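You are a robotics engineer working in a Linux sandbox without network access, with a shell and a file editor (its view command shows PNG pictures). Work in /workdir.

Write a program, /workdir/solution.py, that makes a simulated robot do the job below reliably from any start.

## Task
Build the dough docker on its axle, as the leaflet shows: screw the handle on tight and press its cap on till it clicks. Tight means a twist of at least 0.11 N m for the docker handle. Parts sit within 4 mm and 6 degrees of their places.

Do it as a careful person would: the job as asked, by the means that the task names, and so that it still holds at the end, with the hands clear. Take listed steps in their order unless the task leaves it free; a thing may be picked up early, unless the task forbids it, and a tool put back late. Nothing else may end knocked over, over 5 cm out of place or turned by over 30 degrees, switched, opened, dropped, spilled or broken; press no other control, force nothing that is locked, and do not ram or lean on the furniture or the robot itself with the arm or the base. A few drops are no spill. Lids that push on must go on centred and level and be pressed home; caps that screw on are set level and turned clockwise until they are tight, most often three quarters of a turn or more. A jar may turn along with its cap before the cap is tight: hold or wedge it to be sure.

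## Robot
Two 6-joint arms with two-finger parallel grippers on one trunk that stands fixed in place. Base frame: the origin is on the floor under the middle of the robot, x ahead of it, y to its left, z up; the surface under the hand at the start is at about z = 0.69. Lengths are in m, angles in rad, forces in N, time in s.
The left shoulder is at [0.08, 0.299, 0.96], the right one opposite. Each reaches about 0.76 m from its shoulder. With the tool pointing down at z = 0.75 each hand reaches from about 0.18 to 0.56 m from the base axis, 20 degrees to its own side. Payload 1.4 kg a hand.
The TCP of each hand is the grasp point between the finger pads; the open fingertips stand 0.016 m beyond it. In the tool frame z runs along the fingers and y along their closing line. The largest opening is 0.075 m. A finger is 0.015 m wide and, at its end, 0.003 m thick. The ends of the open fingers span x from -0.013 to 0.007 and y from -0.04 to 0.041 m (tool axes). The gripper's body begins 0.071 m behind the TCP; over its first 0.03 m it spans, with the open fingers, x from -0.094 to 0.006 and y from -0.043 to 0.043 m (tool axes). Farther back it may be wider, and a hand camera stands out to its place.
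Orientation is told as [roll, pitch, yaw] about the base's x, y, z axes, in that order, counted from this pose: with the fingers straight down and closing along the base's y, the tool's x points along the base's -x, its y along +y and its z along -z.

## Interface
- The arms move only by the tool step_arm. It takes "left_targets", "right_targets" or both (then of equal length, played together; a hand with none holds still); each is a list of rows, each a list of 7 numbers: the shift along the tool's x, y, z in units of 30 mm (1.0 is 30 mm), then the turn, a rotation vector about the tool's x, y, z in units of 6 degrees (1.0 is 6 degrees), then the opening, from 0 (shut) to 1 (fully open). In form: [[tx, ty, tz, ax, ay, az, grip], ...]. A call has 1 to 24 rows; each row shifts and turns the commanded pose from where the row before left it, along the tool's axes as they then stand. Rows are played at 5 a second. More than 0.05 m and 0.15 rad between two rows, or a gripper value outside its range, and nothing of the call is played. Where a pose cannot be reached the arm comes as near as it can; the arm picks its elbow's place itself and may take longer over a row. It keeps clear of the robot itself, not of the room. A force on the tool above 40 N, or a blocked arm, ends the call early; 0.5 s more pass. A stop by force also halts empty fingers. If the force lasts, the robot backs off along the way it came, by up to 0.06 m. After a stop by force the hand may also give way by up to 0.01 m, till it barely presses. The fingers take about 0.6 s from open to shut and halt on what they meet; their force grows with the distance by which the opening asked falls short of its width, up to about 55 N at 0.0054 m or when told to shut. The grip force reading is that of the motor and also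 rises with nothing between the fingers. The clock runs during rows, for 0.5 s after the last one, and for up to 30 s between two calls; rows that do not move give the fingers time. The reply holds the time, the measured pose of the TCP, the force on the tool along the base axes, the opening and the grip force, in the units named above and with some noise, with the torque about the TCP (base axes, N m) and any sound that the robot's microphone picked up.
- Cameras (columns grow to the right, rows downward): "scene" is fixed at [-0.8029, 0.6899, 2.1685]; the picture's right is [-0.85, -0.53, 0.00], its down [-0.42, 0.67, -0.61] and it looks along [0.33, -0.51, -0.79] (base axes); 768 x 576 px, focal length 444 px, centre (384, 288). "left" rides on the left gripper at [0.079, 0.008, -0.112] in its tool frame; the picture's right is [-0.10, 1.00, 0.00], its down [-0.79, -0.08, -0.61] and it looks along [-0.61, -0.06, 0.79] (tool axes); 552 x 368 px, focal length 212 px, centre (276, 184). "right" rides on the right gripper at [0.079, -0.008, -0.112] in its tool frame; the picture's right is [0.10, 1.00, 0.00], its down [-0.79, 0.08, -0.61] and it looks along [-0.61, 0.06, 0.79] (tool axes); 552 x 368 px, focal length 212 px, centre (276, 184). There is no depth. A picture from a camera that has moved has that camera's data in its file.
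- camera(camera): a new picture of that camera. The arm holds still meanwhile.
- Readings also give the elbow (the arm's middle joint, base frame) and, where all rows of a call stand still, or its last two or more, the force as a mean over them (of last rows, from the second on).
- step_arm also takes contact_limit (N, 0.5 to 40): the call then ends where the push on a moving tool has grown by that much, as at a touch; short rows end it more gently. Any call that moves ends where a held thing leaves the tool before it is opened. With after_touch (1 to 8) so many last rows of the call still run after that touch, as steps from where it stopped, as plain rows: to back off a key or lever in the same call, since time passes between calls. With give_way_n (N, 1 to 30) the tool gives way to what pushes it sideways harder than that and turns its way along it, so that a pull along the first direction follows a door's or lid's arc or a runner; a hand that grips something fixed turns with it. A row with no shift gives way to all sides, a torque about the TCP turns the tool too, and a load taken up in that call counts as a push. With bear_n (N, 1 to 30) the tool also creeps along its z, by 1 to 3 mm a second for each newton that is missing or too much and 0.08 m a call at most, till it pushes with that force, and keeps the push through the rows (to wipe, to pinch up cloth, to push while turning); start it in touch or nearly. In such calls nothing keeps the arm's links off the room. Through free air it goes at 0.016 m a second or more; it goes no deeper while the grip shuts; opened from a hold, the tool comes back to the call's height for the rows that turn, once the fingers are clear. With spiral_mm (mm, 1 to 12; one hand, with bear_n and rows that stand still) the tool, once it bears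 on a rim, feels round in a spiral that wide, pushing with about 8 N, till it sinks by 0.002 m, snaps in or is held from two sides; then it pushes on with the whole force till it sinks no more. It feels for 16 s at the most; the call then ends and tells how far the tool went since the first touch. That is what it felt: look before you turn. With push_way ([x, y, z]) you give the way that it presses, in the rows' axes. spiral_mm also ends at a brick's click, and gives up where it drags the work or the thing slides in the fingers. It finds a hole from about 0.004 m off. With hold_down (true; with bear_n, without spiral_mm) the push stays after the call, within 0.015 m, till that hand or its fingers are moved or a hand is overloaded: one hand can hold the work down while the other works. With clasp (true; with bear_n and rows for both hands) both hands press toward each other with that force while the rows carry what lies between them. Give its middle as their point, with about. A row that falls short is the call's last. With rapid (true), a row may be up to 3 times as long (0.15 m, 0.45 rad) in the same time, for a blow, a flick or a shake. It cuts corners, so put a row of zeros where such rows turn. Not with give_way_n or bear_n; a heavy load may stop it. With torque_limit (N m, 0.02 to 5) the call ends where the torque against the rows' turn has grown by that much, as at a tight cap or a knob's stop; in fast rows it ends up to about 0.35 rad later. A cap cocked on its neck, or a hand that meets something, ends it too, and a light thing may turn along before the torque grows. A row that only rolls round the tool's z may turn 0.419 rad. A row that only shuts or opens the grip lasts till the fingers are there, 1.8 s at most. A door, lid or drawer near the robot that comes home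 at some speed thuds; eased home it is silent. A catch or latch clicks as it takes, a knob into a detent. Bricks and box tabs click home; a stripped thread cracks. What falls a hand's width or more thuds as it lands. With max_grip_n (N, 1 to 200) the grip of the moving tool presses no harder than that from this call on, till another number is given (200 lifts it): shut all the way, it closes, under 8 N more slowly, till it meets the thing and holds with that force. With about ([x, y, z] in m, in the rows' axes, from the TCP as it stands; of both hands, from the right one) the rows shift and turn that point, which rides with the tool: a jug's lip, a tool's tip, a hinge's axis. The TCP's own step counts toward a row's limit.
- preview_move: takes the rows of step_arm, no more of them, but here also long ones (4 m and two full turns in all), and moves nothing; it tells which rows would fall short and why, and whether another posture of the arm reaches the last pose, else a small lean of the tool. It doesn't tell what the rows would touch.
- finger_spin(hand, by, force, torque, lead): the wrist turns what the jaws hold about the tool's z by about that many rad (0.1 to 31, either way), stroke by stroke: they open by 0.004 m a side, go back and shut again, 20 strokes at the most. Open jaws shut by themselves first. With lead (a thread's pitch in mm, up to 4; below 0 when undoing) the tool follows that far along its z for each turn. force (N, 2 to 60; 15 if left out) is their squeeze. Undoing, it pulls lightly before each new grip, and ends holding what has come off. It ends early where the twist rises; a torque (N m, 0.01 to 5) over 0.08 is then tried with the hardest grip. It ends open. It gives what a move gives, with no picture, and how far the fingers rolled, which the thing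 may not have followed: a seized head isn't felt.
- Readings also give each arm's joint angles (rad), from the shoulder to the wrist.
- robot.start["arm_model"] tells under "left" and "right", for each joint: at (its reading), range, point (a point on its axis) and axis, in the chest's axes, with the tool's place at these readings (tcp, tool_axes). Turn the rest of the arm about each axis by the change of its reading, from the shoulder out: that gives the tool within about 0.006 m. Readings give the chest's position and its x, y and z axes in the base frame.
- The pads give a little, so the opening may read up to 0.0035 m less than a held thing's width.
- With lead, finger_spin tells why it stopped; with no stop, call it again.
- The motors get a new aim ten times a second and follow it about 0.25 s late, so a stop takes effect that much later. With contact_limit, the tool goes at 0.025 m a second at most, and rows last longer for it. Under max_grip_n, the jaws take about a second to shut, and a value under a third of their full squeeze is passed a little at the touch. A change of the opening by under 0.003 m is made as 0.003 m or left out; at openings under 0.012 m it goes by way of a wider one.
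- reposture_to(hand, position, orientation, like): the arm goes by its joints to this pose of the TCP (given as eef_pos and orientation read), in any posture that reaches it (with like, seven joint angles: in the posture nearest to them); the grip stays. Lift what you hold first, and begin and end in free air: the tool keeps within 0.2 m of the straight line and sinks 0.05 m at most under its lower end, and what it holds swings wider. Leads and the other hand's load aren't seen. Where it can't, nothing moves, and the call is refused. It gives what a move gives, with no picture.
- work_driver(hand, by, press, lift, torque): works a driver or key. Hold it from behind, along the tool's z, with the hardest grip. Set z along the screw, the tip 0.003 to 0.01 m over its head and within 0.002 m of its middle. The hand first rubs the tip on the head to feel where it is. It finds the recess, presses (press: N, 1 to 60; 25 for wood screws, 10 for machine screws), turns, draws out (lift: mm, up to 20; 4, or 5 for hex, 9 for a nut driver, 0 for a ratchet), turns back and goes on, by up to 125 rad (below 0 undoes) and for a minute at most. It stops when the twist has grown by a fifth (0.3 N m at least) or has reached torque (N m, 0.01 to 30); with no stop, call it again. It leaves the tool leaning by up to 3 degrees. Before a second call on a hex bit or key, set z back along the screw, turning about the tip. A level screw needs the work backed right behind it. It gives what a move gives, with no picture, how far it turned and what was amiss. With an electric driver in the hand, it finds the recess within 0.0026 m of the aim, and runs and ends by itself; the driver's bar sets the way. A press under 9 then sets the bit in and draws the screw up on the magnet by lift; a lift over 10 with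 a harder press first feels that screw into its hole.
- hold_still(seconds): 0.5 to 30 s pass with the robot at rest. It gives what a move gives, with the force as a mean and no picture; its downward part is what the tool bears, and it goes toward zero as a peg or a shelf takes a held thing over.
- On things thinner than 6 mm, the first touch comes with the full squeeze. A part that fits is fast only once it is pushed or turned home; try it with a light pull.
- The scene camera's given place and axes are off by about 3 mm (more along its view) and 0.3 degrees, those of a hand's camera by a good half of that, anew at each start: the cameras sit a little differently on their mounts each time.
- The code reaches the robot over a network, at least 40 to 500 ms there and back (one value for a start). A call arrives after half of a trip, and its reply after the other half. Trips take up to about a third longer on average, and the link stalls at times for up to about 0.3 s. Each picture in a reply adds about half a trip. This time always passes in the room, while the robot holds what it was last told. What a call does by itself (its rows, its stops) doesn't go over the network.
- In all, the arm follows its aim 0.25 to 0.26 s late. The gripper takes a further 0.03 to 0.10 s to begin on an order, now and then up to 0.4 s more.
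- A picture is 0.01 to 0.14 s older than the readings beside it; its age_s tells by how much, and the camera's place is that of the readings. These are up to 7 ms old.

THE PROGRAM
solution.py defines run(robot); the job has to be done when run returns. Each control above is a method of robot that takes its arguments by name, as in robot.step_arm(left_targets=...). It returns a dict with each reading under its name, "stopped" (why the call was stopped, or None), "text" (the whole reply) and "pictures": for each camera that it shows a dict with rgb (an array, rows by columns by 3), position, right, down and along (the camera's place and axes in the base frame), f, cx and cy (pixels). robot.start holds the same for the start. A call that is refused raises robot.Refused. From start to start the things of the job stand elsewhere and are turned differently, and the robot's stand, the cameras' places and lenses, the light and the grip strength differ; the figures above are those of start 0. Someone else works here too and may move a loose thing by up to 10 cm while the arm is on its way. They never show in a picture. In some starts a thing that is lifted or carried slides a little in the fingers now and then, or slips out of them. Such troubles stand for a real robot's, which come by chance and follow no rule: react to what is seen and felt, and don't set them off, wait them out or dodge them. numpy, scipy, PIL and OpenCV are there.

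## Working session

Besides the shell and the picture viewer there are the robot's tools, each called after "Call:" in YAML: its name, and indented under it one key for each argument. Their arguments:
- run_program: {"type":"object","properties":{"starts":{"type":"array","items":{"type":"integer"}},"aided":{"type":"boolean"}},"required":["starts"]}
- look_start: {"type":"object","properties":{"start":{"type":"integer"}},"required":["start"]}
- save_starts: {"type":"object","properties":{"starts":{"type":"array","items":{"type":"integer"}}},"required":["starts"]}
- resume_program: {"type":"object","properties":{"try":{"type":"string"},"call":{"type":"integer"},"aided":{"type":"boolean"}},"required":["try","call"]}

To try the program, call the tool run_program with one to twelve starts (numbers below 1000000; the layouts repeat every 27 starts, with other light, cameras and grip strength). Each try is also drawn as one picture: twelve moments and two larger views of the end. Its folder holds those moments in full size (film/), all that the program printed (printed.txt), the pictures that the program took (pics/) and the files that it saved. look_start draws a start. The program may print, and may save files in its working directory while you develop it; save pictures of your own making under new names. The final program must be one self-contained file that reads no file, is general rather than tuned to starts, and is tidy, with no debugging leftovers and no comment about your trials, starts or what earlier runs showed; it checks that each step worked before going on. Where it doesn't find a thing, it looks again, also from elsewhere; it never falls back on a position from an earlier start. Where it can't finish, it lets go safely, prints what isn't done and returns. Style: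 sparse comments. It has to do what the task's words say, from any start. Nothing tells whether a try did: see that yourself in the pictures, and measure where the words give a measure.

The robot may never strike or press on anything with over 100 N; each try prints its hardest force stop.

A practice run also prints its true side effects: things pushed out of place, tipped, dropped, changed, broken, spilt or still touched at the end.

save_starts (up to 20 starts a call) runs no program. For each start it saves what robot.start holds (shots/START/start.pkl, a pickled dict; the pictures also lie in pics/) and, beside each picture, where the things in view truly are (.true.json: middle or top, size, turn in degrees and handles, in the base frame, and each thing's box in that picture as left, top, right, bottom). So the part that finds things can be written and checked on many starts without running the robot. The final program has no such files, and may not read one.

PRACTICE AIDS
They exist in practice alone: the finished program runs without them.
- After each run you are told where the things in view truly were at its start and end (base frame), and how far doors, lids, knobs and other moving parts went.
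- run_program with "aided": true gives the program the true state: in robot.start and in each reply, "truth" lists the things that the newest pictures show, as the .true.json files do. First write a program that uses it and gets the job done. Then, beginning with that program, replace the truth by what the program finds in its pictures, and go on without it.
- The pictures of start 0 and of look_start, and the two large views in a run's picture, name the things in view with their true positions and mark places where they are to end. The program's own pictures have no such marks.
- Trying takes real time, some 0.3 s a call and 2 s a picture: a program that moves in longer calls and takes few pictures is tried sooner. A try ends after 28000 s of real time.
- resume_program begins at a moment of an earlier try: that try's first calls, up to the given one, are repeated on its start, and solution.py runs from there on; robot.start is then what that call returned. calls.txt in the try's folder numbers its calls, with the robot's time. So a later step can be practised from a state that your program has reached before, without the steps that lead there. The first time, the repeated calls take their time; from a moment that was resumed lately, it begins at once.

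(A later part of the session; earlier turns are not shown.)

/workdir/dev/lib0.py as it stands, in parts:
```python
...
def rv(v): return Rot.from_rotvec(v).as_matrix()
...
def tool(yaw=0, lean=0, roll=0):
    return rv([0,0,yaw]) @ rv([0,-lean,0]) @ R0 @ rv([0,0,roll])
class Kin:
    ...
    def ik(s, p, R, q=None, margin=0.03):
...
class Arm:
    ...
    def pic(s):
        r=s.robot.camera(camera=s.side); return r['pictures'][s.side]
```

View /tmp/a.png

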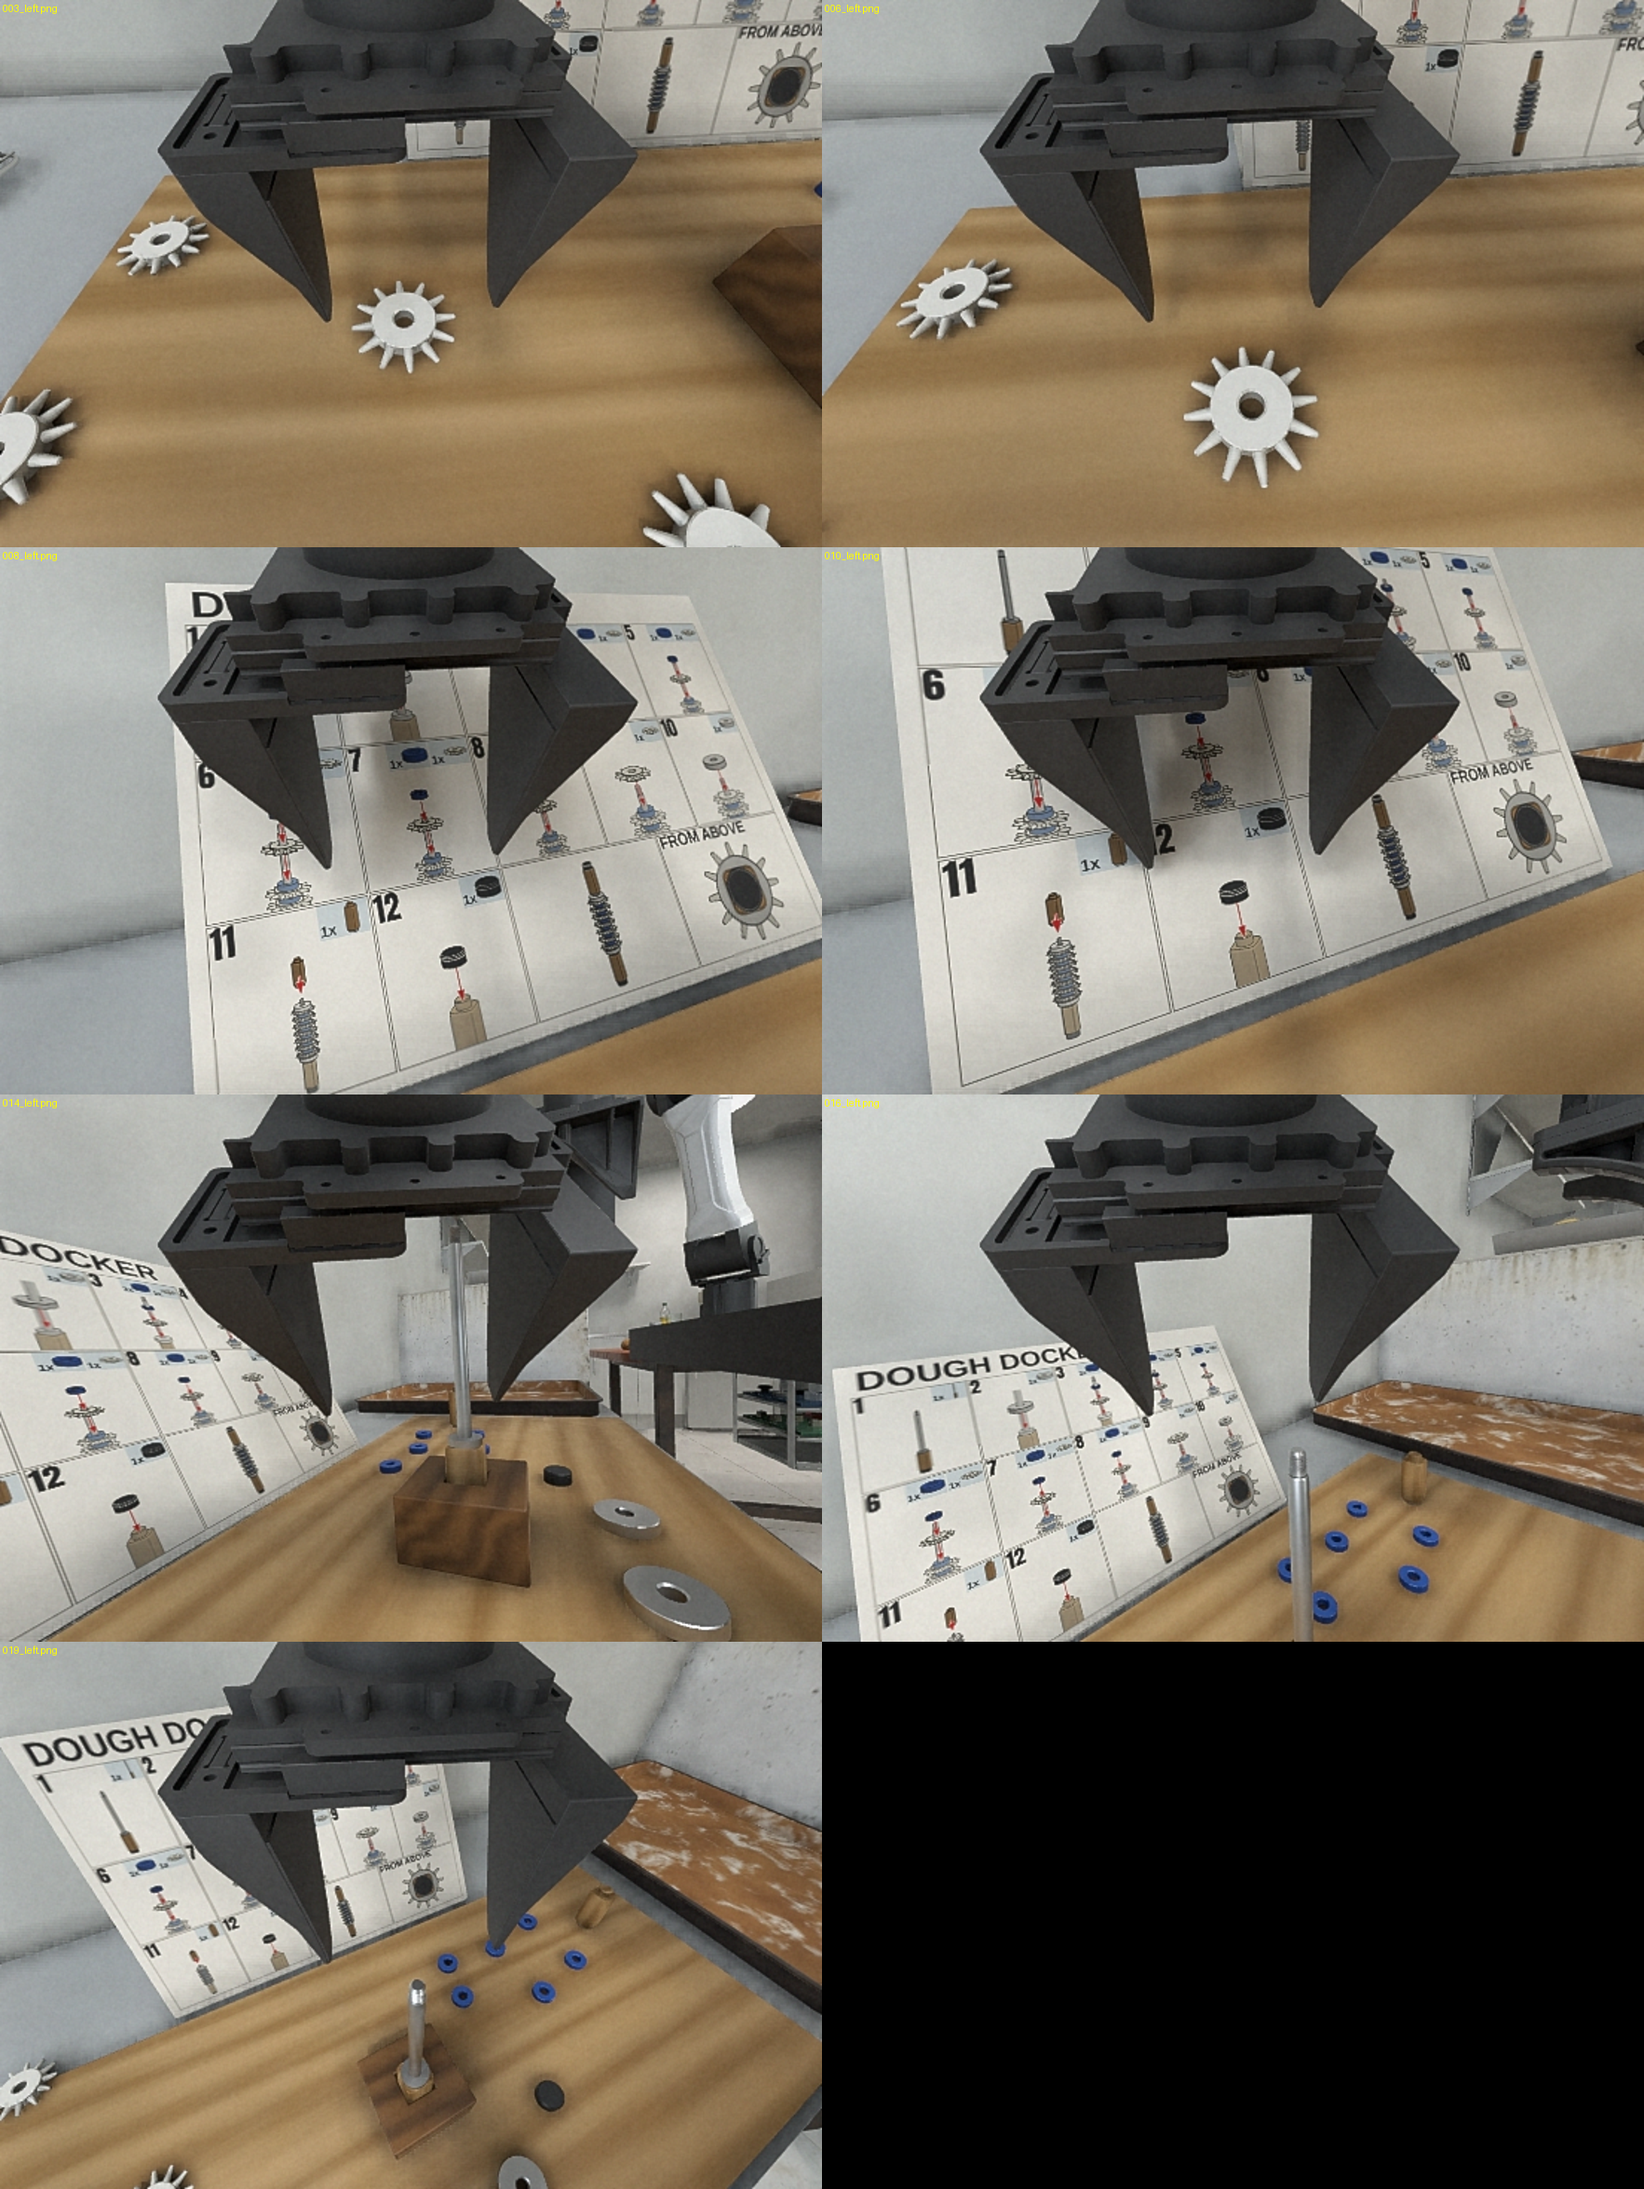

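View /tmp/b.png

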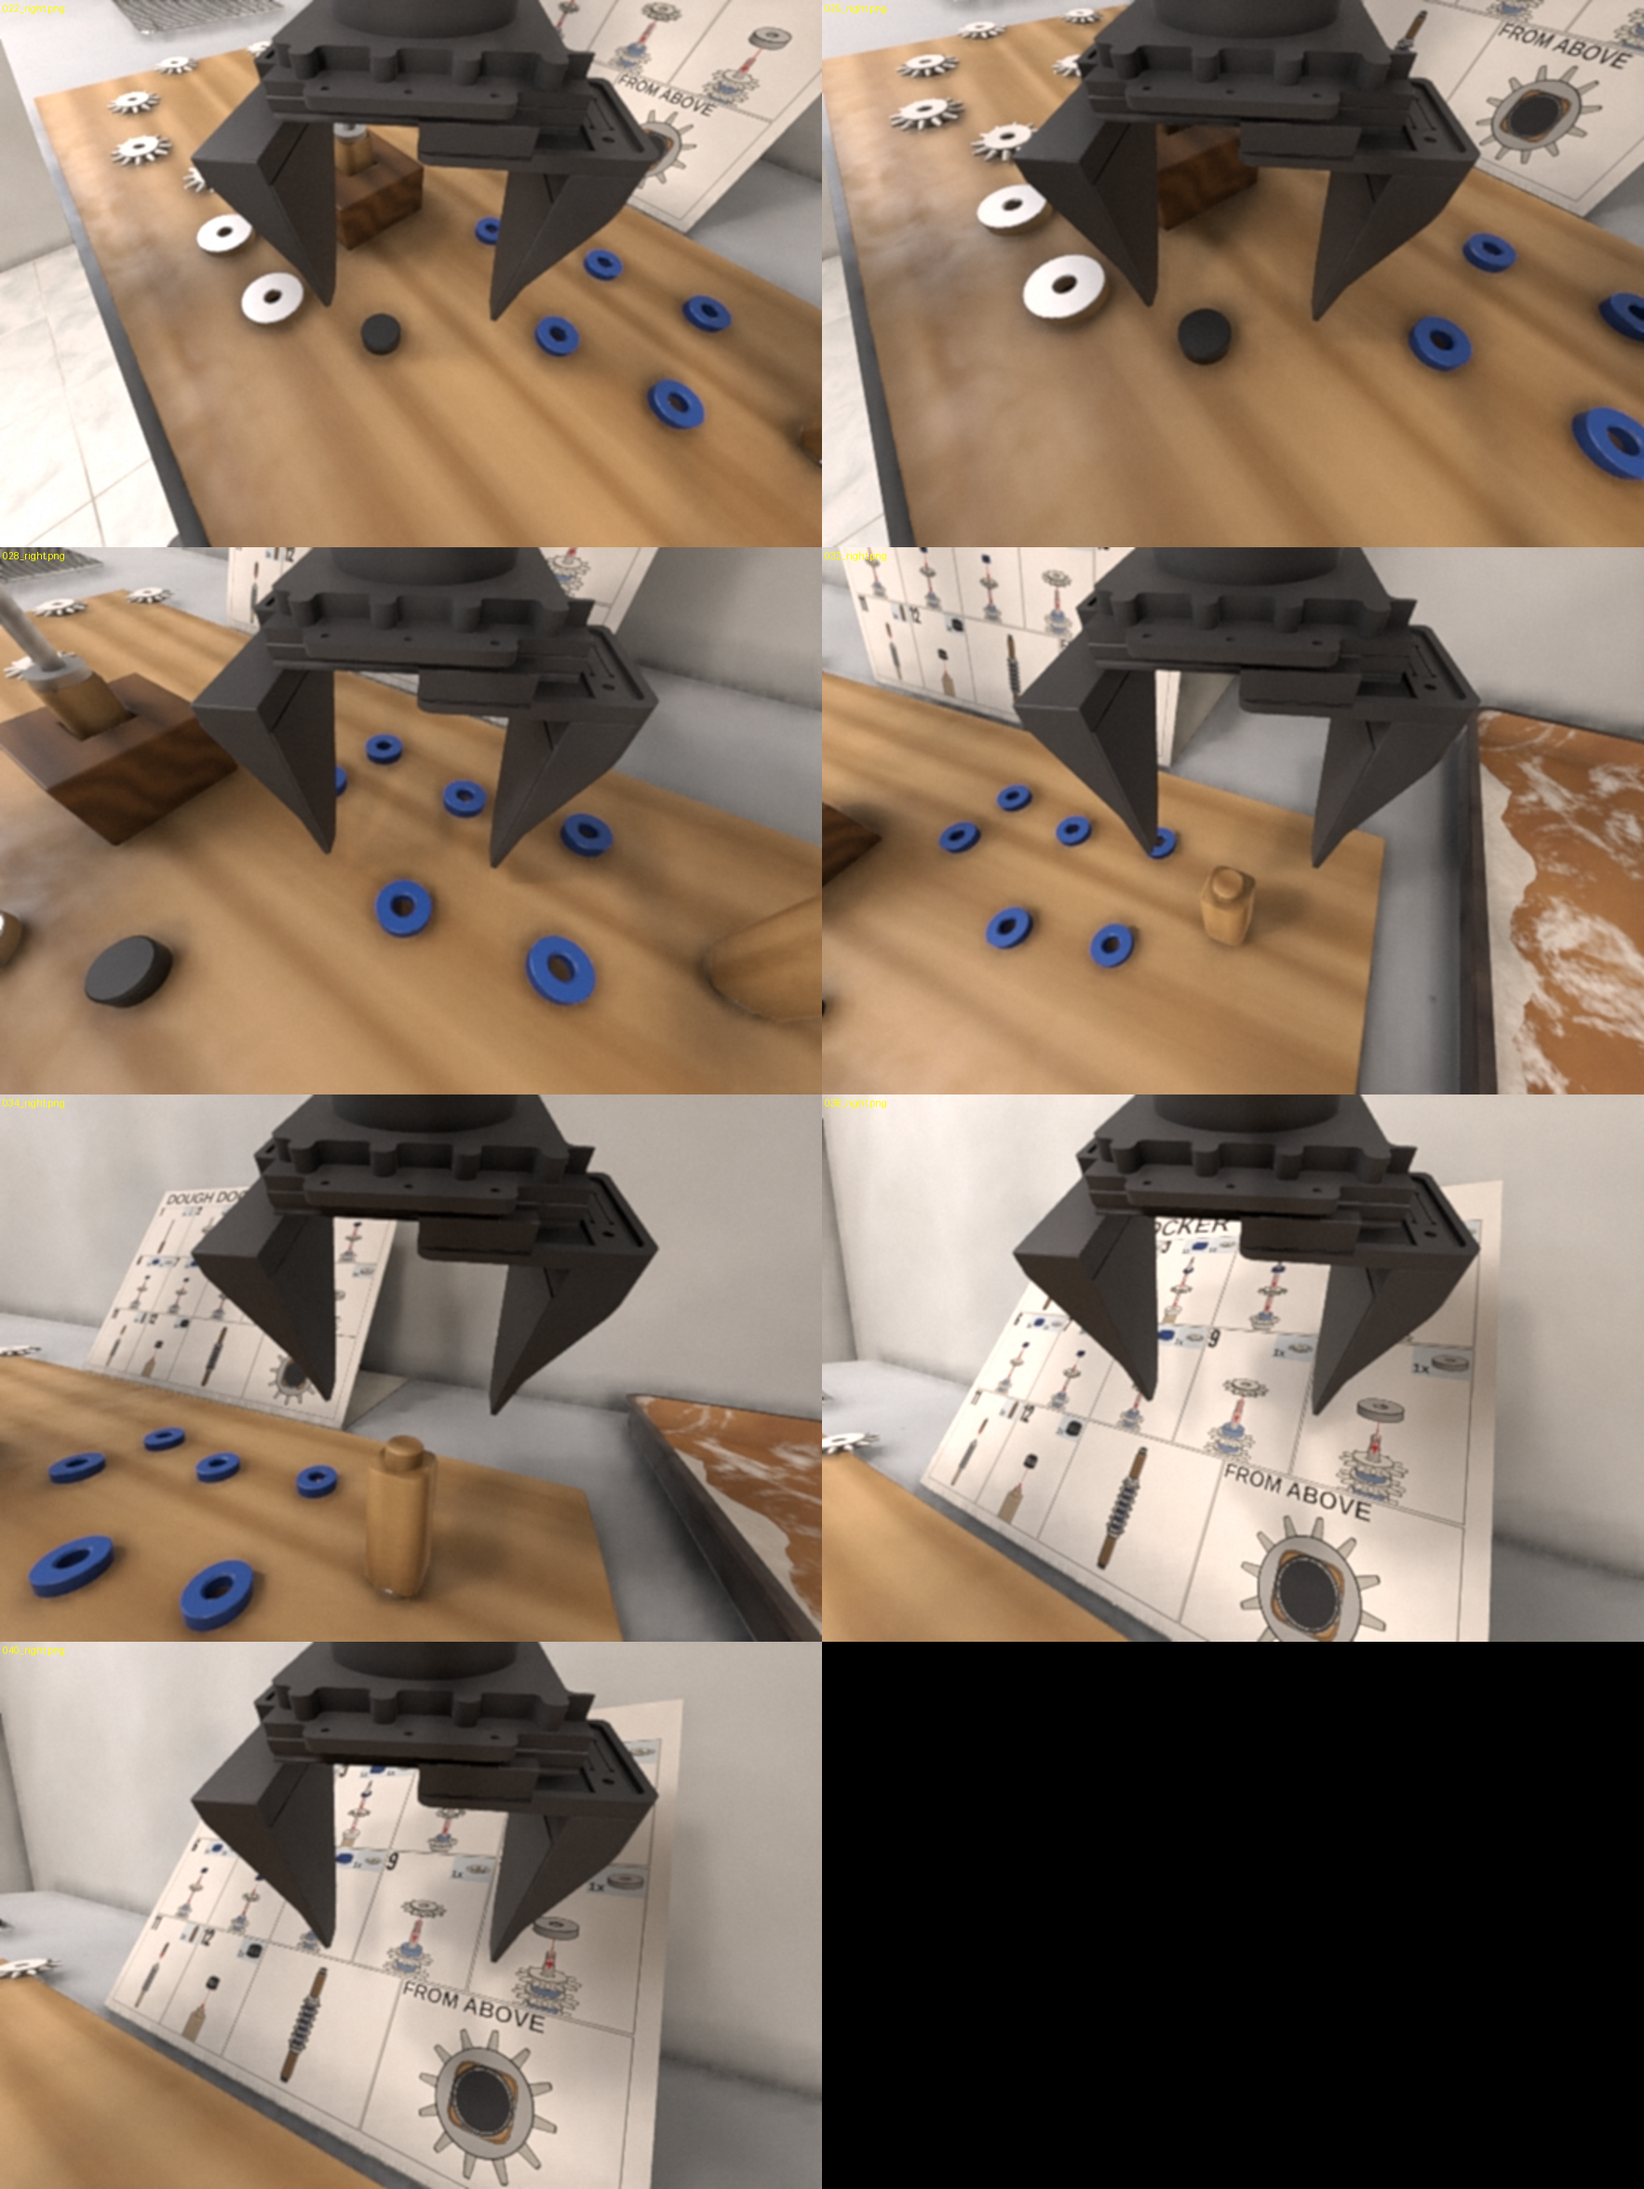

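```bash
cd /workdir/dev; cat > /tmp/reach.py <<'E'
import sys; sys.path.insert(0,'/workdir/dev')
from lib0 import *
s=pickle.load(open('/workdir/shots/0/start.pkl','rb'))
K={k:Kin(s,k) for k in ('left','right')}
AX=[(0.404,0.14),(0.454,0.04),(0.454,0.14),(0.454,-0.01),(0.504,0.14),(0.354,0.14),(0.354,0.19),(0.504,0.09),(0.454,0.09)]
for a in AX:
  for side,by in (('left',.3),('right',-.3)):
    k=K[side]; az=np.arctan2(a[1]-by,a[0]-0.06); out=[]
    for z in (0.95,1.01):
        for lean in range(0,70,3):
            q,e=k.ik(np.array([*a,z]),tool(az,np.radians(lean)))
            if e<5e-4: break
        out.append(lean)
    for z,lean in ((0.94,0),(0.96,0),(0.96,5),(0.96,10)):
        ok=''
        for yaw in range(-130,131,10):
            q0=k.at.copy(); q0[5]=np.radians(yaw)*(1 if side=='left' else -1)*0.8
            q,e=k.ik(np.array([*a,z]),tool(az,np.radians(lean),-np.radians(yaw)),q0,0.01); ok+='#' if e<5e-4 else '.'
        out.append(ok)
    print(a,side[0],round(np.hypot(a[0]-.06,a[1]-by),3),*out)
E
python3 /tmp/reach.py
```

```text
(0.404, 0.14) l 0.379 0 6 .#########################. .#########################. .#########################. .#########################.
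(0.404, 0.14) r 0.559 30 36 ........................... ........................... ........................... ...........................
(0.454, 0.04) l 0.472 12 18 .###...................###. ........................... .#####...............#####. .##########.....##########.
(0.454, 0.04) r 0.52 21 27 ........................... ........................... ........................... .###...................###.
(0.454, 0.14) l 0.425 3 12 .###########...###########. .#######...........#######. .#########################. .#########################.
(0.454, 0.14) r 0.591 36 42 ........................... ........................... ........................... ...........................
(0.454, -0.01) l 0.501 18 24 ........................... ........................... .#.......................#. .#####...............#####.
(0.454, -0.01) r 0.489 15 21 ........................... ........................... .###...................###. .#######...........#######.
(0.504, 0.14) l 0.472 12 18 .###...................###. ........................... .#####...............#####. .##########.....##########.
(0.504, 0.14) r 0.625 42 48 ........................... ........................... ........................... ...........................
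(0.354, 0.14) l 0.335 0 3 .#########################. .#########################. .#########################. .#########################.
(0.354, 0.14) r 0.529 24 30 ........................... ........................... ........................... .##.....................##.
(0.354, 0.19) l 0.314 0 0 .#########################. .#########################. .#########################. .#########################.
(0.354, 0.19) r 0.571 33 39 ........................... ........................... ........................... ...........................
(0.504, 0.09) l 0.491 15 21 ........................... ........................... .###...................###. .#######...........#######.
(0.504, 0.09) r 0.591 36 42 ........................... ........................... ........................... ...........................
(0.454, 0.09) l 0.446 6 15 .######.............######. .####.................####. .#########.......#########. .#########################.
(0.454, 0.09) r 0.554 27 36 ........................... ........................... ........................... ...........................
```

```bash
cd /workdir/dev; cat > rec.py <<'E'
class Rec:
    def __init__(s, robot):
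        s._r=robot; s.start=robot.start; s.Refused=robot.Refused; s.log=[('start',{},robot.start)]
    def __getattr__(s,n):
        f=getattr(s._r,n)
        def g(**kw):
            r=f(**kw); s.log.append((n,kw,r)); return r
        return g
    def note(s,*a): s.log.append(('note',{},a))
    def save(s):
        import pickle
        pickle.dump(s.log,open('log.pkl','wb'))
E
cat > e3.py <<'E'
def run(robot):
    robot=Rec(robot)
    try: main(robot)
    finally: robot.save()
def main(robot):
    T=robot.start['truth']
    fl=max((t['centre'] for t in T if t['name']=='end flange'),key=lambda c:c[1])
    ax=np.array([fl[0]+0.1,fl[1]-0.035])
    rng=np.random.default_rng(1)
    L=Arm(robot,'left'); R=Arm(robot,'right')
    print(robot.preview_move(left_targets=[[0,0,0,0,0,0,1]]))
    print(robot.preview_move(left_targets=[[-10,0,0,0,0,0,1]]))
    def go(A,p,Rm,**k):
        A.go(p,Rm,**k); robot.note('cmd',A.side,A.cp,A.cR)
    for A,sg in ((L,1),(R,-1)):
        go(A,A.p*[1,1,0]+[0,0,1.0],A.R)
        go(A,[0.33,sg*0.36,0.98],tool(0,0.2))
    for A,sg in ((L,1),(R,-1)):
        n=0
        while n<16:
            p=np.array([rng.uniform(0.3,0.55),ax[1]+sg*rng.uniform(0.16,0.36),rng.uniform(0.77 if sg>0 else 0.83,0.92)])
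            az=np.arctan2(p[1]-sg*0.3,p[0]-0.06)
            Rm=tool(az+rng.uniform(-0.5,0.5),rng.uniform(-0.05,0.4))
            q,e=A.kin.ik(p,Rm,margin=0.1)
            if e>2e-4 or q[1]>1.15: continue
            n+=1
            go(A,p,Rm); A.pic()
            if n%4==0:
                for d in ([0,0,0.02],[0,0.02*sg,0],[0.02,0,0]):
                    for s in (1,-1):
                        go(A,p+s*np.array(d),Rm); go(A,p,Rm)
                        if n==8: A.pic()
                for d in ([0,0,0.15],[0,0.15,0],[0.15,0,0]):
                    for s in (1,-1):
                        go(A,p,Rm@rv(s*np.array(d))); go(A,p,Rm)
                        if n==8: A.pic()
        go(A,[0.33,sg*0.36,0.98],tool(0,0.2))
    p=np.array([*ax,0.98]); az=np.arctan2(p[1]-0.3,p[0]-0.06); Rm=tool(az,0.42)
    go(L,[0.33,0.36,1.0],tool(0,0.3)); go(L,p,Rm); L.pic()
    for d in ([0,0,0.002],[0,0.002,0],[0.002,0,0]):
        for s in [1]*10+[-1]*16+[1]*6:
            go(L,L.cp+s*np.array(d),Rm)
        L.pic()
E
cat lib0.py rec.py e3.py > ../solution.py
```

```text
(no output)
```

Call:
run_program:
  starts: [0,1,3]
  aided: true

```text
start 0: the program ran to its end; ended at 362 s after 390 calls; force stops 0; side effects: none; picture: runs/005_start0/film.png
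truly, at the start (base frame, m): end flange middle [0.304, 0.175, 0.706], turned -90.0 degrees; pin wheel middle [0.328, 0.259, 0.706], turned 154.0 degrees; spacer ring middle [0.519, 0.03, 0.706], turned -56.0 degrees; pin wheel middle [0.384, 0.538, 0.706], turned -97.0 degrees; spacer ring middle [0.509, -0.04, 0.706], turned -22.0 degrees; pin wheel middle [0.508, 0.52, 0.706], turned 39.0 degrees; spacer ring middle [0.524, -0.11, 0.706], turned 12.0 degrees; pin wheel middle [0.597, 0.481, 0.706], turned 92.0 degrees; spacer ring middle [0.471, 0.04, 0.706], turned 120.0 degrees; pin wheel middle [0.434, 0.365, 0.706], turned 63.0 degrees; spacer ring middle [0.429, -0.05, 0.706], turned 80.0 degrees; pin wheel middle [0.31, 0.457, 0.706], turned -11.0 degrees; spacer ring middle [0.444, -0.12, 0.706], turned 114.0 degrees; pin wheel middle [0.288, 0.346, 0.706], turned -82.0 degrees; end flange middle [0.304, 0.095, 0.706], turned 148.0 degrees; docker handle middle [0.484, -0.185, 0.737], turned -90.0 degrees
truly, at the end (base frame, m): pin wheel middle [0.328, 0.259, 0.706], turned 154.0 degrees; spacer ring middle [0.519, 0.03, 0.706], turned -56.0 degrees; pin wheel middle [0.384, 0.538, 0.706], turned -97.0 degrees; spacer ring middle [0.509, -0.04, 0.706], turned -22.0 degrees; pin wheel middle [0.508, 0.52, 0.706], turned 39.0 degrees; spacer ring middle [0.524, -0.11, 0.706], turned 12.0 degrees; pin wheel middle [0.597, 0.481, 0.706], turned 92.0 degrees; spacer ring middle [0.471, 0.04, 0.706], turned 120.0 degrees; pin wheel middle [0.434, 0.365, 0.706], turned 63.0 degrees; spacer ring middle [0.429, -0.05, 0.706], turned 80.0 degrees; pin wheel middle [0.31, 0.457, 0.706], turned -11.0 degrees; spacer ring middle [0.444, -0.12, 0.706], turned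 114.0 degrees; pin wheel middle [0.288, 0.346, 0.706], turned -82.0 degrees; end flange middle [0.304, 0.095, 0.706], turned 148.0 degrees; docker handle middle [0.484, -0.185, 0.737], turned -90.0 degrees; handle cap middle [0.343, 0.026, 0.708], turned -108.0 degrees
-0.003] t 345.7
left go [0.414 0.14  0.98 ] err [ 4.2 -2.  -1.6] [-0.14 -0.31  0.42] F [ 1.8 -0.4  1.6] q [ 0.424  0.236  1.581  0.899  1.569 -0.003] t 346.5
left go [0.412 0.14  0.98 ] err [ 4.6 -1.5 -3.5] [-0.02 -0.05  0.42] F [ 1.  -0.9 -0.2] q [ 0.424  0.234  1.588  0.899  1.569 -0.003] t 347.4
left go [0.41 0.14 0.98] err [ 5.2 -0.9 -5.5] [0.12 0.26 0.42] F [ 2.2 -1.5  1.5] q [ 0.426  0.234  1.595  0.899  1.569 -0.003] t 348.3
left go [0.408 0.14  0.98 ] err [ 5.  -0.3 -6. ] [0.19 0.42 0.36] F [ 2.3 -0.9  0.4] q [ 0.426  0.227  1.604  0.897  1.569 -0.003] t 349.1
left go [0.406 0.14  0.98 ] err [ 4.7  0.7 -5.8] [0.19 0.42 0.36] F [ 2.4 -0.4  1.4] q [ 0.426  0.218  1.614  0.897  1.569 -0.003] t 350.0
left go [0.404 0.14  0.98 ] err [ 4.   0.4 -6. ] [0.29 0.62 0.13] F [0.9 0.4 0.9] q [ 0.429  0.211  1.623  0.897  1.569 -0.002] t 350.9
left go [0.402 0.14  0.98 ] err [ 5.  -0.4 -5.4] [0.24 0.52 0.08] F [ 2.3 -1.1  1.4] q [ 0.433  0.208  1.627  0.897  1.569 -0.002] t 351.8
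left go [0.4  0.14 0.98] err [ 4.1  0.4 -5.6] [ 0.29  0.62 -0.09] F [ 1.6 -0.5 -0.5] q [ 0.433  0.199  1.639  0.897  1.569 -0.002] t 352.7
left go [0.398 0.14  0.98 ] err [ 3.5  0.8 -5.8] [ 0.32  0.67 -0.15] F [ 2.4 -0.3  0.6] q [ 0.436  0.19   1.648  0.897  1.569 -0.002] t 353.5
left go [0.396 0.14  0.98 ] err [ 2.2  1.1 -6.3] [ 0.41  0.88 -0.38] F [ 1.3 -0.5  0.4] q [ 0.44   0.182  1.66   0.895  1.569 -0.002] t 354.4
left go [0.394 0.14  0.98 ] err [ 3.3  0.5 -5.4] [ 0.32  0.67 -0.44] F [2.4 0.7 0.5] q [ 0.442  0.176  1.662  0.895  1.569 -0.002] t 355.3
left go [0.392 0.14  0.98 ] err [ 3.9 -0.6 -4.2] [ 0.15  0.56 -0.6 ] F [ 1.6 -0.9  0.5] q [0.445 0.171 1.665 0.895 1.571 0.   ] t 356.1
left go [0.394 0.14  0.98 ] err [ 1.6 -0.7 -4.4] [ 0.25  0.64 -0.58] F [ 1.6 -1.2  0.6] q [0.445 0.171 1.667 0.895 1.571 0.   ] t 357.0
left go [0.396 0.14  0.98 ] err [-0.4 -0.7 -4.4] [ 0.25  0.64 -0.58] F [ 1.3 -0.1  0.9] q [0.445 0.171 1.667 0.895 1.571 0.002] t 357.9
left go [0.398 0.14  0.98 ] err [-2.2 -0.5 -4.4] [ 0.2   0.67 -0.48] F [ 0.4  0.4 -0.2] q [0.445 0.171 1.665 0.897 1.569 0.   ] t 358.8
left go [0.4  0.14 0.98] err [-4.1 -0.5 -4.4] [ 0.2   0.67 -0.48] F [-0.5  0.9 -0.4] q [0.445 0.171 1.665 0.897 1.569 0.002] t 359.6
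left go [0.402 0.14  0.98 ] err [-5.2  0.6 -4. ] [ 0.15  0.56 -0.43] F [-1.5  0.4 -2.6] q [0.442 0.173 1.663 0.897 1.569 0.   ] t 360.5
left go [0.404 0.14  0.98 ] err [-5.  -0.3 -1.3] [-0.07  0.1  -0.31] F [-1.7  0.7 -1. ] q [0.442 0.173 1.655 0.897 1.569 0.   ] t 361.4

start 1: the program ran to its end; ended at 329 s after 390 calls; force stops 0; side effects: none; picture: runs/005_start1/film.png
truly, at the start (base frame, m): end flange middle [0.354, 0.075, 0.706], turned -90.0 degrees; pin wheel middle [0.586, 0.107, 0.706], turned 91.0 degrees; spacer ring middle [0.569, -0.07, 0.706], turned -56.0 degrees; pin wheel middle [0.604, 0.249, 0.706], turned -56.0 degrees; spacer ring middle [0.559, -0.14, 0.706], turned -22.0 degrees; pin wheel middle [0.633, 0.392, 0.706], turned 146.0 degrees; spacer ring middle [0.574, -0.21, 0.706], turned 12.0 degrees; pin wheel middle [0.386, 0.266, 0.706], turned -9.0 degrees; spacer ring middle [0.435, -0.097, 0.706], turned -18.0 degrees; pin wheel middle [0.484, 0.265, 0.706], turned 63.0 degrees; spacer ring middle [0.479, -0.15, 0.706], turned 80.0 degrees; pin wheel middle [0.421, 0.38, 0.706], turned -168.0 degrees; spacer ring middle [0.494, -0.22, 0.706], turned 114.0 degrees; pin wheel middle [0.433, 0.144, 0.706], turned 132.0 degrees; end flange middle [0.354, -0.005, 0.706], turned 148.0 degrees; docker handle middle [0.534, -0.285, 0.737], turned -90.0 degrees
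truly, at the end (base frame, m): end flange middle [0.354, 0.075, 0.706], turned -90.0 degrees; pin wheel middle [0.586, 0.107, 0.706], turned 91.0 degrees; spacer ring middle [0.569, -0.07, 0.706], turned -56.0 degrees; pin wheel middle [0.604, 0.249, 0.706], turned -56.0 degrees; spacer ring middle [0.559, -0.14, 0.706], turned -22.0 degrees; pin wheel middle [0.633, 0.392, 0.706], turned 146.0 degrees; spacer ring middle [0.574, -0.21, 0.706], turned 12.0 degrees; pin wheel middle [0.386, 0.266, 0.706], turned -9.0 degrees; spacer ring middle [0.435, -0.097, 0.706], turned -18.0 degrees; pin wheel middle [0.484, 0.265, 0.706], turned 63.0 degrees; spacer ring middle [0.479, -0.15, 0.706], turned 80.0 degrees; pin wheel middle [0.421, 0.38, 0.706], turned -168.0 degrees; spacer ring middle [0.494, -0.22, 0.706], turned 114.0 degrees; pin wheel middle [0.433, 0.144, 0.706], turned 132.0 degrees; end flange middle [0.354, -0.005, 0.706], turned 148.0 degrees; docker handle middle [0.534, -0.285, 0.737], turned -90.0 degrees
4 -8.3] [0.95 1.16 0.09] F [ 2.9 -1.6  1.5] q [ 0.572  0.635  1.025  1.087  1.571 -0.009] t 315.3
left go [0.462 0.04  0.98 ] err [ -1.9   1.6 -12.6] [1.2  1.54 0.08] F [ 2.2 -2.   1.3] q [ 0.574  0.635  1.04   1.08   1.571 -0.009] t 316.1
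left go [0.46 0.04 0.98] err [ -1.2   1.3 -12.1] [ 1.19  1.41 -0.01] F [ 2.8 -1.4  1.1] q [ 0.576  0.628  1.049  1.077  1.571 -0.009] t 316.9
left go [0.458 0.04  0.98 ] err [ -1.3   2.1 -12.3] [ 1.25  1.51 -0.06] F [ 2.1 -1.4  0.7] q [ 0.578  0.62   1.063  1.072  1.571 -0.009] t 317.6
left go [0.456 0.04  0.98 ] err [  0.    2.4 -12. ] [ 1.22  1.46 -0.06] F [ 2.1 -1.2  1.2] q [ 0.578  0.616  1.07   1.07   1.571 -0.009] t 318.4
left go [0.454 0.04  0.98 ] err [  0.5   3.  -12.2] [ 1.25  1.51 -0.06] F [ 2.1 -2.   1. ] q [ 0.578  0.606  1.084  1.065  1.571 -0.007] t 319.2
left go [0.452 0.04  0.98 ] err [  0.9   3.7 -11.9] [ 1.22  1.46 -0.06] F [ 2.  -1.3  0.7] q [ 0.579  0.597  1.1    1.058  1.571 -0.007] t 320.2
left go [0.45 0.04 0.98] err [  0.8   4.3 -11.5] [ 1.15  1.44 -0.2 ] F [ 3.1 -1.4  1.1] q [ 0.581  0.588  1.112  1.056  1.573 -0.007] t 321.0
left go [0.448 0.04  0.98 ] err [  0.    2.6 -10.9] [ 1.22  1.46 -0.35] F [ 3.5 -0.8  0.6] q [ 0.586  0.579  1.122  1.052  1.573 -0.003] t 321.8
left go [0.446 0.04  0.98 ] err [  0.5   2.8 -11.6] [ 1.13  1.52 -0.34] F [ 2.5 -1.8  0.7] q [ 0.588  0.574  1.134  1.047  1.573 -0.002] t 322.6
left go [0.444 0.04  0.98 ] err [  0.9   3.  -11.1] [ 1.13  1.52 -0.34] F [ 2.9 -2.3  1.7] q [ 0.59   0.567  1.143  1.044  1.573 -0.002] t 323.4
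left go [0.442 0.04  0.98 ] err [ -0.2   2.3 -10.8] [ 1.02  1.53 -0.5 ] F [ 2.3 -0.8  0.9] q [0.593 0.557 1.157 1.04  1.573 0.002] t 324.2
left go [0.444 0.04  0.98 ] err [ -2.1   2.2 -10.9] [ 1.02  1.53 -0.5 ] F [ 0.5 -0.5 -0.1] q [0.593 0.557 1.159 1.038 1.573 0.003] t 325.0
left go [0.446 0.04  0.98 ] err [ -4.1   2.1 -11. ] [ 1.02  1.53 -0.5 ] F [ 0.5 -0.6  0.5] q [0.593 0.557 1.161 1.037 1.573 0.003] t 325.8
left go [0.448 0.04  0.98 ] err [ -5.    2.5 -10. ] [ 0.86  1.29 -0.38] F [-1.3  1.4 -1. ] q [0.592 0.557 1.157 1.037 1.573 0.002] t 326.6
left go [0.45 0.04 0.98] err [-5.1  2.1 -7.8] [ 0.63  0.95 -0.38] F [-0.6  0.7 -1.1] q [0.592 0.555 1.15  1.037 1.573 0.002] t 327.4
left go [0.452 0.04  0.98 ] err [-3.4  0.3 -1.7] [-0.    0.   -0.27] F [-1.8  0.5 -1.1] q [0.59  0.555 1.131 1.035 1.573 0.002] t 328.2
left go [0.454 0.04  0.98 ] err [-2.4 -1.1  3.4] [-0.51 -0.76 -0.15] F [-2.3  1.  -1.3] q [0.588 0.555 1.115 1.035 1.571 0.002] t 329.0

start 3: the program ran to its end; ended at 382 s after 390 calls; force stops 0; side effects: none; picture: runs/005_start3/film.png
truly, at the start (base frame, m): end flange middle [0.354, 0.175, 0.706], turned -90.0 degrees; pin wheel middle [0.594, 0.201, 0.706], turned 29.0 degrees; spacer ring middle [0.569, 0.03, 0.706], turned -56.0 degrees; pin wheel middle [0.621, 0.337, 0.706], turned -3.0 degrees; spacer ring middle [0.559, -0.04, 0.706], turned -22.0 degrees; pin wheel middle [0.473, 0.51, 0.706], turned -71.0 degrees; spacer ring middle [0.574, -0.11, 0.706], turned 12.0 degrees; pin wheel middle [0.501, 0.248, 0.706], turned 39.0 degrees; spacer ring middle [0.493, 0.062, 0.706], turned 125.0 degrees; pin wheel middle [0.484, 0.365, 0.706], turned 63.0 degrees; spacer ring middle [0.479, -0.05, 0.706],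 turned 80.0 degrees; pin wheel middle [0.348, 0.414, 0.706], turned 39.0 degrees; spacer ring middle [0.494, -0.12, 0.706], turned 114.0 degrees; pin wheel middle [0.383, 0.321, 0.706], turned -69.0 degrees; end flange middle [0.354, 0.095, 0.706], turned 148.0 degrees; docker handle middle [0.534, -0.185, 0.737], turned -90.0 degrees
truly, at the end (base frame, m): end flange middle [0.354, 0.175, 0.706], turned -90.0 degrees; pin wheel middle [0.594, 0.201, 0.706], turned 29.0 degrees; spacer ring middle [0.569, 0.03, 0.706], turned -56.0 degrees; pin wheel middle [0.621, 0.337, 0.706], turned -3.0 degrees; spacer ring middle [0.559, -0.04, 0.706], turned -22.0 degrees; pin wheel middle [0.473, 0.51, 0.706], turned -71.0 degrees; spacer ring middle [0.574, -0.11, 0.706], turned 12.0 degrees; pin wheel middle [0.501, 0.248, 0.706], turned 39.0 degrees; spacer ring middle [0.493, 0.062, 0.706], turned 125.0 degrees; pin wheel middle [0.484, 0.365, 0.706], turned 63.0 degrees; spacer ring middle [0.479, -0.05, 0.706], turned 80.0 degrees; pin wheel middle [0.348, 0.414, 0.706], turned 39.0 degrees; spacer ring middle [0.494, -0.12, 0.706], turned 114.0 degrees; pin wheel middle [0.383, 0.321, 0.706], turned -69.0 degrees; end flange middle [0.354, 0.095, 0.706], turned 148.0 degrees; docker handle middle [0.534, -0.185, 0.737], turned -90.0 degrees
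307  0.977  1.566 -0.003] t 364.4
left go [0.464 0.14  0.98 ] err [ 3.  -2.3 -1.9] [-0.04  0.32  0.2 ] F [ 0.9 -1.8  1. ] q [ 0.377  0.429  1.321  0.976  1.566 -0.003] t 365.4
left go [0.462 0.14  0.98 ] err [ 3.  -1.9 -4.8] [0.13 0.75 0.15] F [ 2.5 -1.4 -0.9] q [ 0.379  0.428  1.332  0.976  1.566 -0.002] t 366.4
left go [0.46 0.14 0.98] err [ 2.  -1.1 -8.5] [0.36 1.46 0.12] F [ 2.1 -1.3  0.8] q [ 0.38   0.428  1.344  0.976  1.566 -0.002] t 367.3
left go [0.458 0.14  0.98 ] err [ 2.  -0.7 -9.4] [0.5  1.65 0.15] F [ 3.  -0.9  1.5] q [ 0.38   0.424  1.353  0.976  1.566 -0.002] t 368.2
left go [0.456 0.14  0.98 ] err [ 1.1  0.1 -9.3] [0.51 1.83 0.01] F [ 3.  -0.9  0.4] q [ 0.38   0.414  1.367  0.976  1.566 -0.002] t 369.2
left go [0.454 0.14  0.98 ] err [ 1.6  0.4 -8.7] [0.51 1.83 0.01] F [ 2.8 -1.4  1.2] q [ 0.382  0.407  1.374  0.974  1.566 -0.002] t 370.1
left go [0.452 0.14  0.98 ] err [ 1.3  0.9 -8.1] [0.51 1.83 0.01] F [ 2.7 -1.   1.8] q [ 0.382  0.396  1.384  0.972  1.566 -0.002] t 371.0
left go [0.45 0.14 0.98] err [ 1.6  1.6 -9.2] [0.54 1.88 0.01] F [ 2.8 -0.7  1.1] q [ 0.382  0.391  1.396  0.969  1.566 -0.002] t 372.0
left go [0.448 0.14  0.98 ] err [ 2.2  2.1 -8.3] [0.51 1.83 0.01] F [ 1.7 -1.5  0.7] q [ 0.382  0.384  1.403  0.967  1.566 -0.002] t 372.9
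left go [0.446 0.14  0.98 ] err [ 1.3  2.1 -8.6] [ 0.52  1.83 -0.1 ] F [ 2.1 -1.   1.1] q [0.386 0.374 1.419 0.963 1.567 0.   ] t 373.8
left go [0.444 0.14  0.98 ] err [ 2.1  2.1 -8.8] [ 0.47  1.85 -0.13] F [ 2.2 -0.6 -0.1] q [0.386 0.368 1.428 0.96  1.567 0.   ] t 374.7
left go [0.442 0.14  0.98 ] err [ 1.6  1.2 -8.6] [ 0.47  1.85 -0.13] F [2.8 0.2 0.5] q [0.391 0.358 1.44  0.956 1.567 0.003] t 375.8
left go [0.444 0.14  0.98 ] err [-0.5  1.2 -8.6] [ 0.47  1.85 -0.13] F [ 1.8 -0.5  0.7] q [0.391 0.358 1.44  0.956 1.567 0.003] t 376.7
left go [0.446 0.14  0.98 ] err [-2.4  1.1 -8.7] [ 0.47  1.85 -0.13] F [ 0.6 -0.8 -0.1] q [0.391 0.36  1.44  0.956 1.567 0.003] t 377.6
left go [0.448 0.14  0.98 ] err [-4.3  1.2 -8.7] [ 0.47  1.85 -0.13] F [-0.6 -0.1 -0.5] q [0.391 0.36  1.438 0.956 1.567 0.003] t 378.5
left go [0.45 0.14 0.98] err [-6.1  1.3 -8.6] [ 0.47  1.85 -0.13] F [-0.8  1.  -1.3] q [0.389 0.36  1.438 0.956 1.567 0.003] t 379.5
left go [0.452 0.14  0.98 ] err [-5.7  0.6 -5.1] [ 0.14  1.18 -0.15] F [-1.1  0.1 -0.6] q [0.389 0.36  1.426 0.956 1.567 0.003] t 380.4
left go [0.454 0.14  0.98 ] err [-5.7  0.5 -2.8] [ 0.04  0.79 -0.02] F [-1.5  0.9 -1.8] q [0.387 0.36  1.417 0.956 1.567 0.003] t 381.3
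```

```bash
cd /workdir; ls runs runs/*start1; head -c 1500 runs/*start1/printed.txt
```

```text
runs:
003_start0
004_start0
005_start0
005_start1
005_start3

runs/005_start1:
calls.txt
film
film.png
log.pkl
pics
printed.txt
solution.py
{'stopped': None, 'text': 'every row is in reach', 'every row is in reach': '', 'truth': [{'name': 'end flange', 'centre': [0.354, 0.075, 0.706], 'size': [0.04, 0.038, 0.009], 'yaw': -90.0, 'tilt': 0, 'foot_top_z': [0.702, 0.711]}, {'name': 'pin wheel', 'centre': [0.586, 0.107, 0.706], 'size': [0.056, 0.056, 0.009], 'yaw': 91.0, 'tilt': 0, 'foot_top_z': [0.702, 0.711]}, {'name': 'spacer ring', 'centre': [0.569, -0.07, 0.706], 'size': [0.026, 0.025, 0.008], 'yaw': -56.0, 'tilt': 0, 'foot_top_z': [0.702, 0.71]}, {'name': 'pin wheel', 'centre': [0.604, 0.249, 0.706], 'size': [0.056, 0.056, 0.009], 'yaw': -56.0, 'tilt': 0, 'foot_top_z': [0.702, 0.711]}, {'name': 'spacer ring', 'centre': [0.559, -0.14, 0.706], 'size': [0.026, 0.025, 0.008], 'yaw': -22.0, 'tilt': 0, 'foot_top_z': [0.702, 0.71]}, {'name': 'pin wheel', 'centre': [0.633, 0.392, 0.706], 'size': [0.056, 0.056, 0.009], 'yaw': 146.0, 'tilt': 0, 'foot_top_z': [0.702, 0.711]}, {'name': 'spacer ring', 'centre': [0.574, -0.21, 0.706], 'size': [0.026, 0.025, 0.008], 'yaw': 12.0, 'tilt': 0, 'foot_top_z': [0.702, 0.71]}, {'name': 'pin wheel', 'centre': [0.386, 0.266, 0.706], 'size': [0.056, 0.056, 0.009], 'yaw': -9.0, 'tilt': 0, 'foot_top_z': [0.702, 0.711]}, {'name': 'spacer ring', 'centre': [0.435, -0.097, 0.706], 'size': [0.026, 0.025, 0.008], 'yaw': -18.0, 'tilt': 0, 'foot_top_z': [0.702, 0.71]}, {'name': 'pin wheel', 'centre': [0.484, 0.265, 0.706], 'size': [0.056, 0.056, 0.009], 'yaw': 63.0, 'tilt': 0, 'foot_top_z': [0.702
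```

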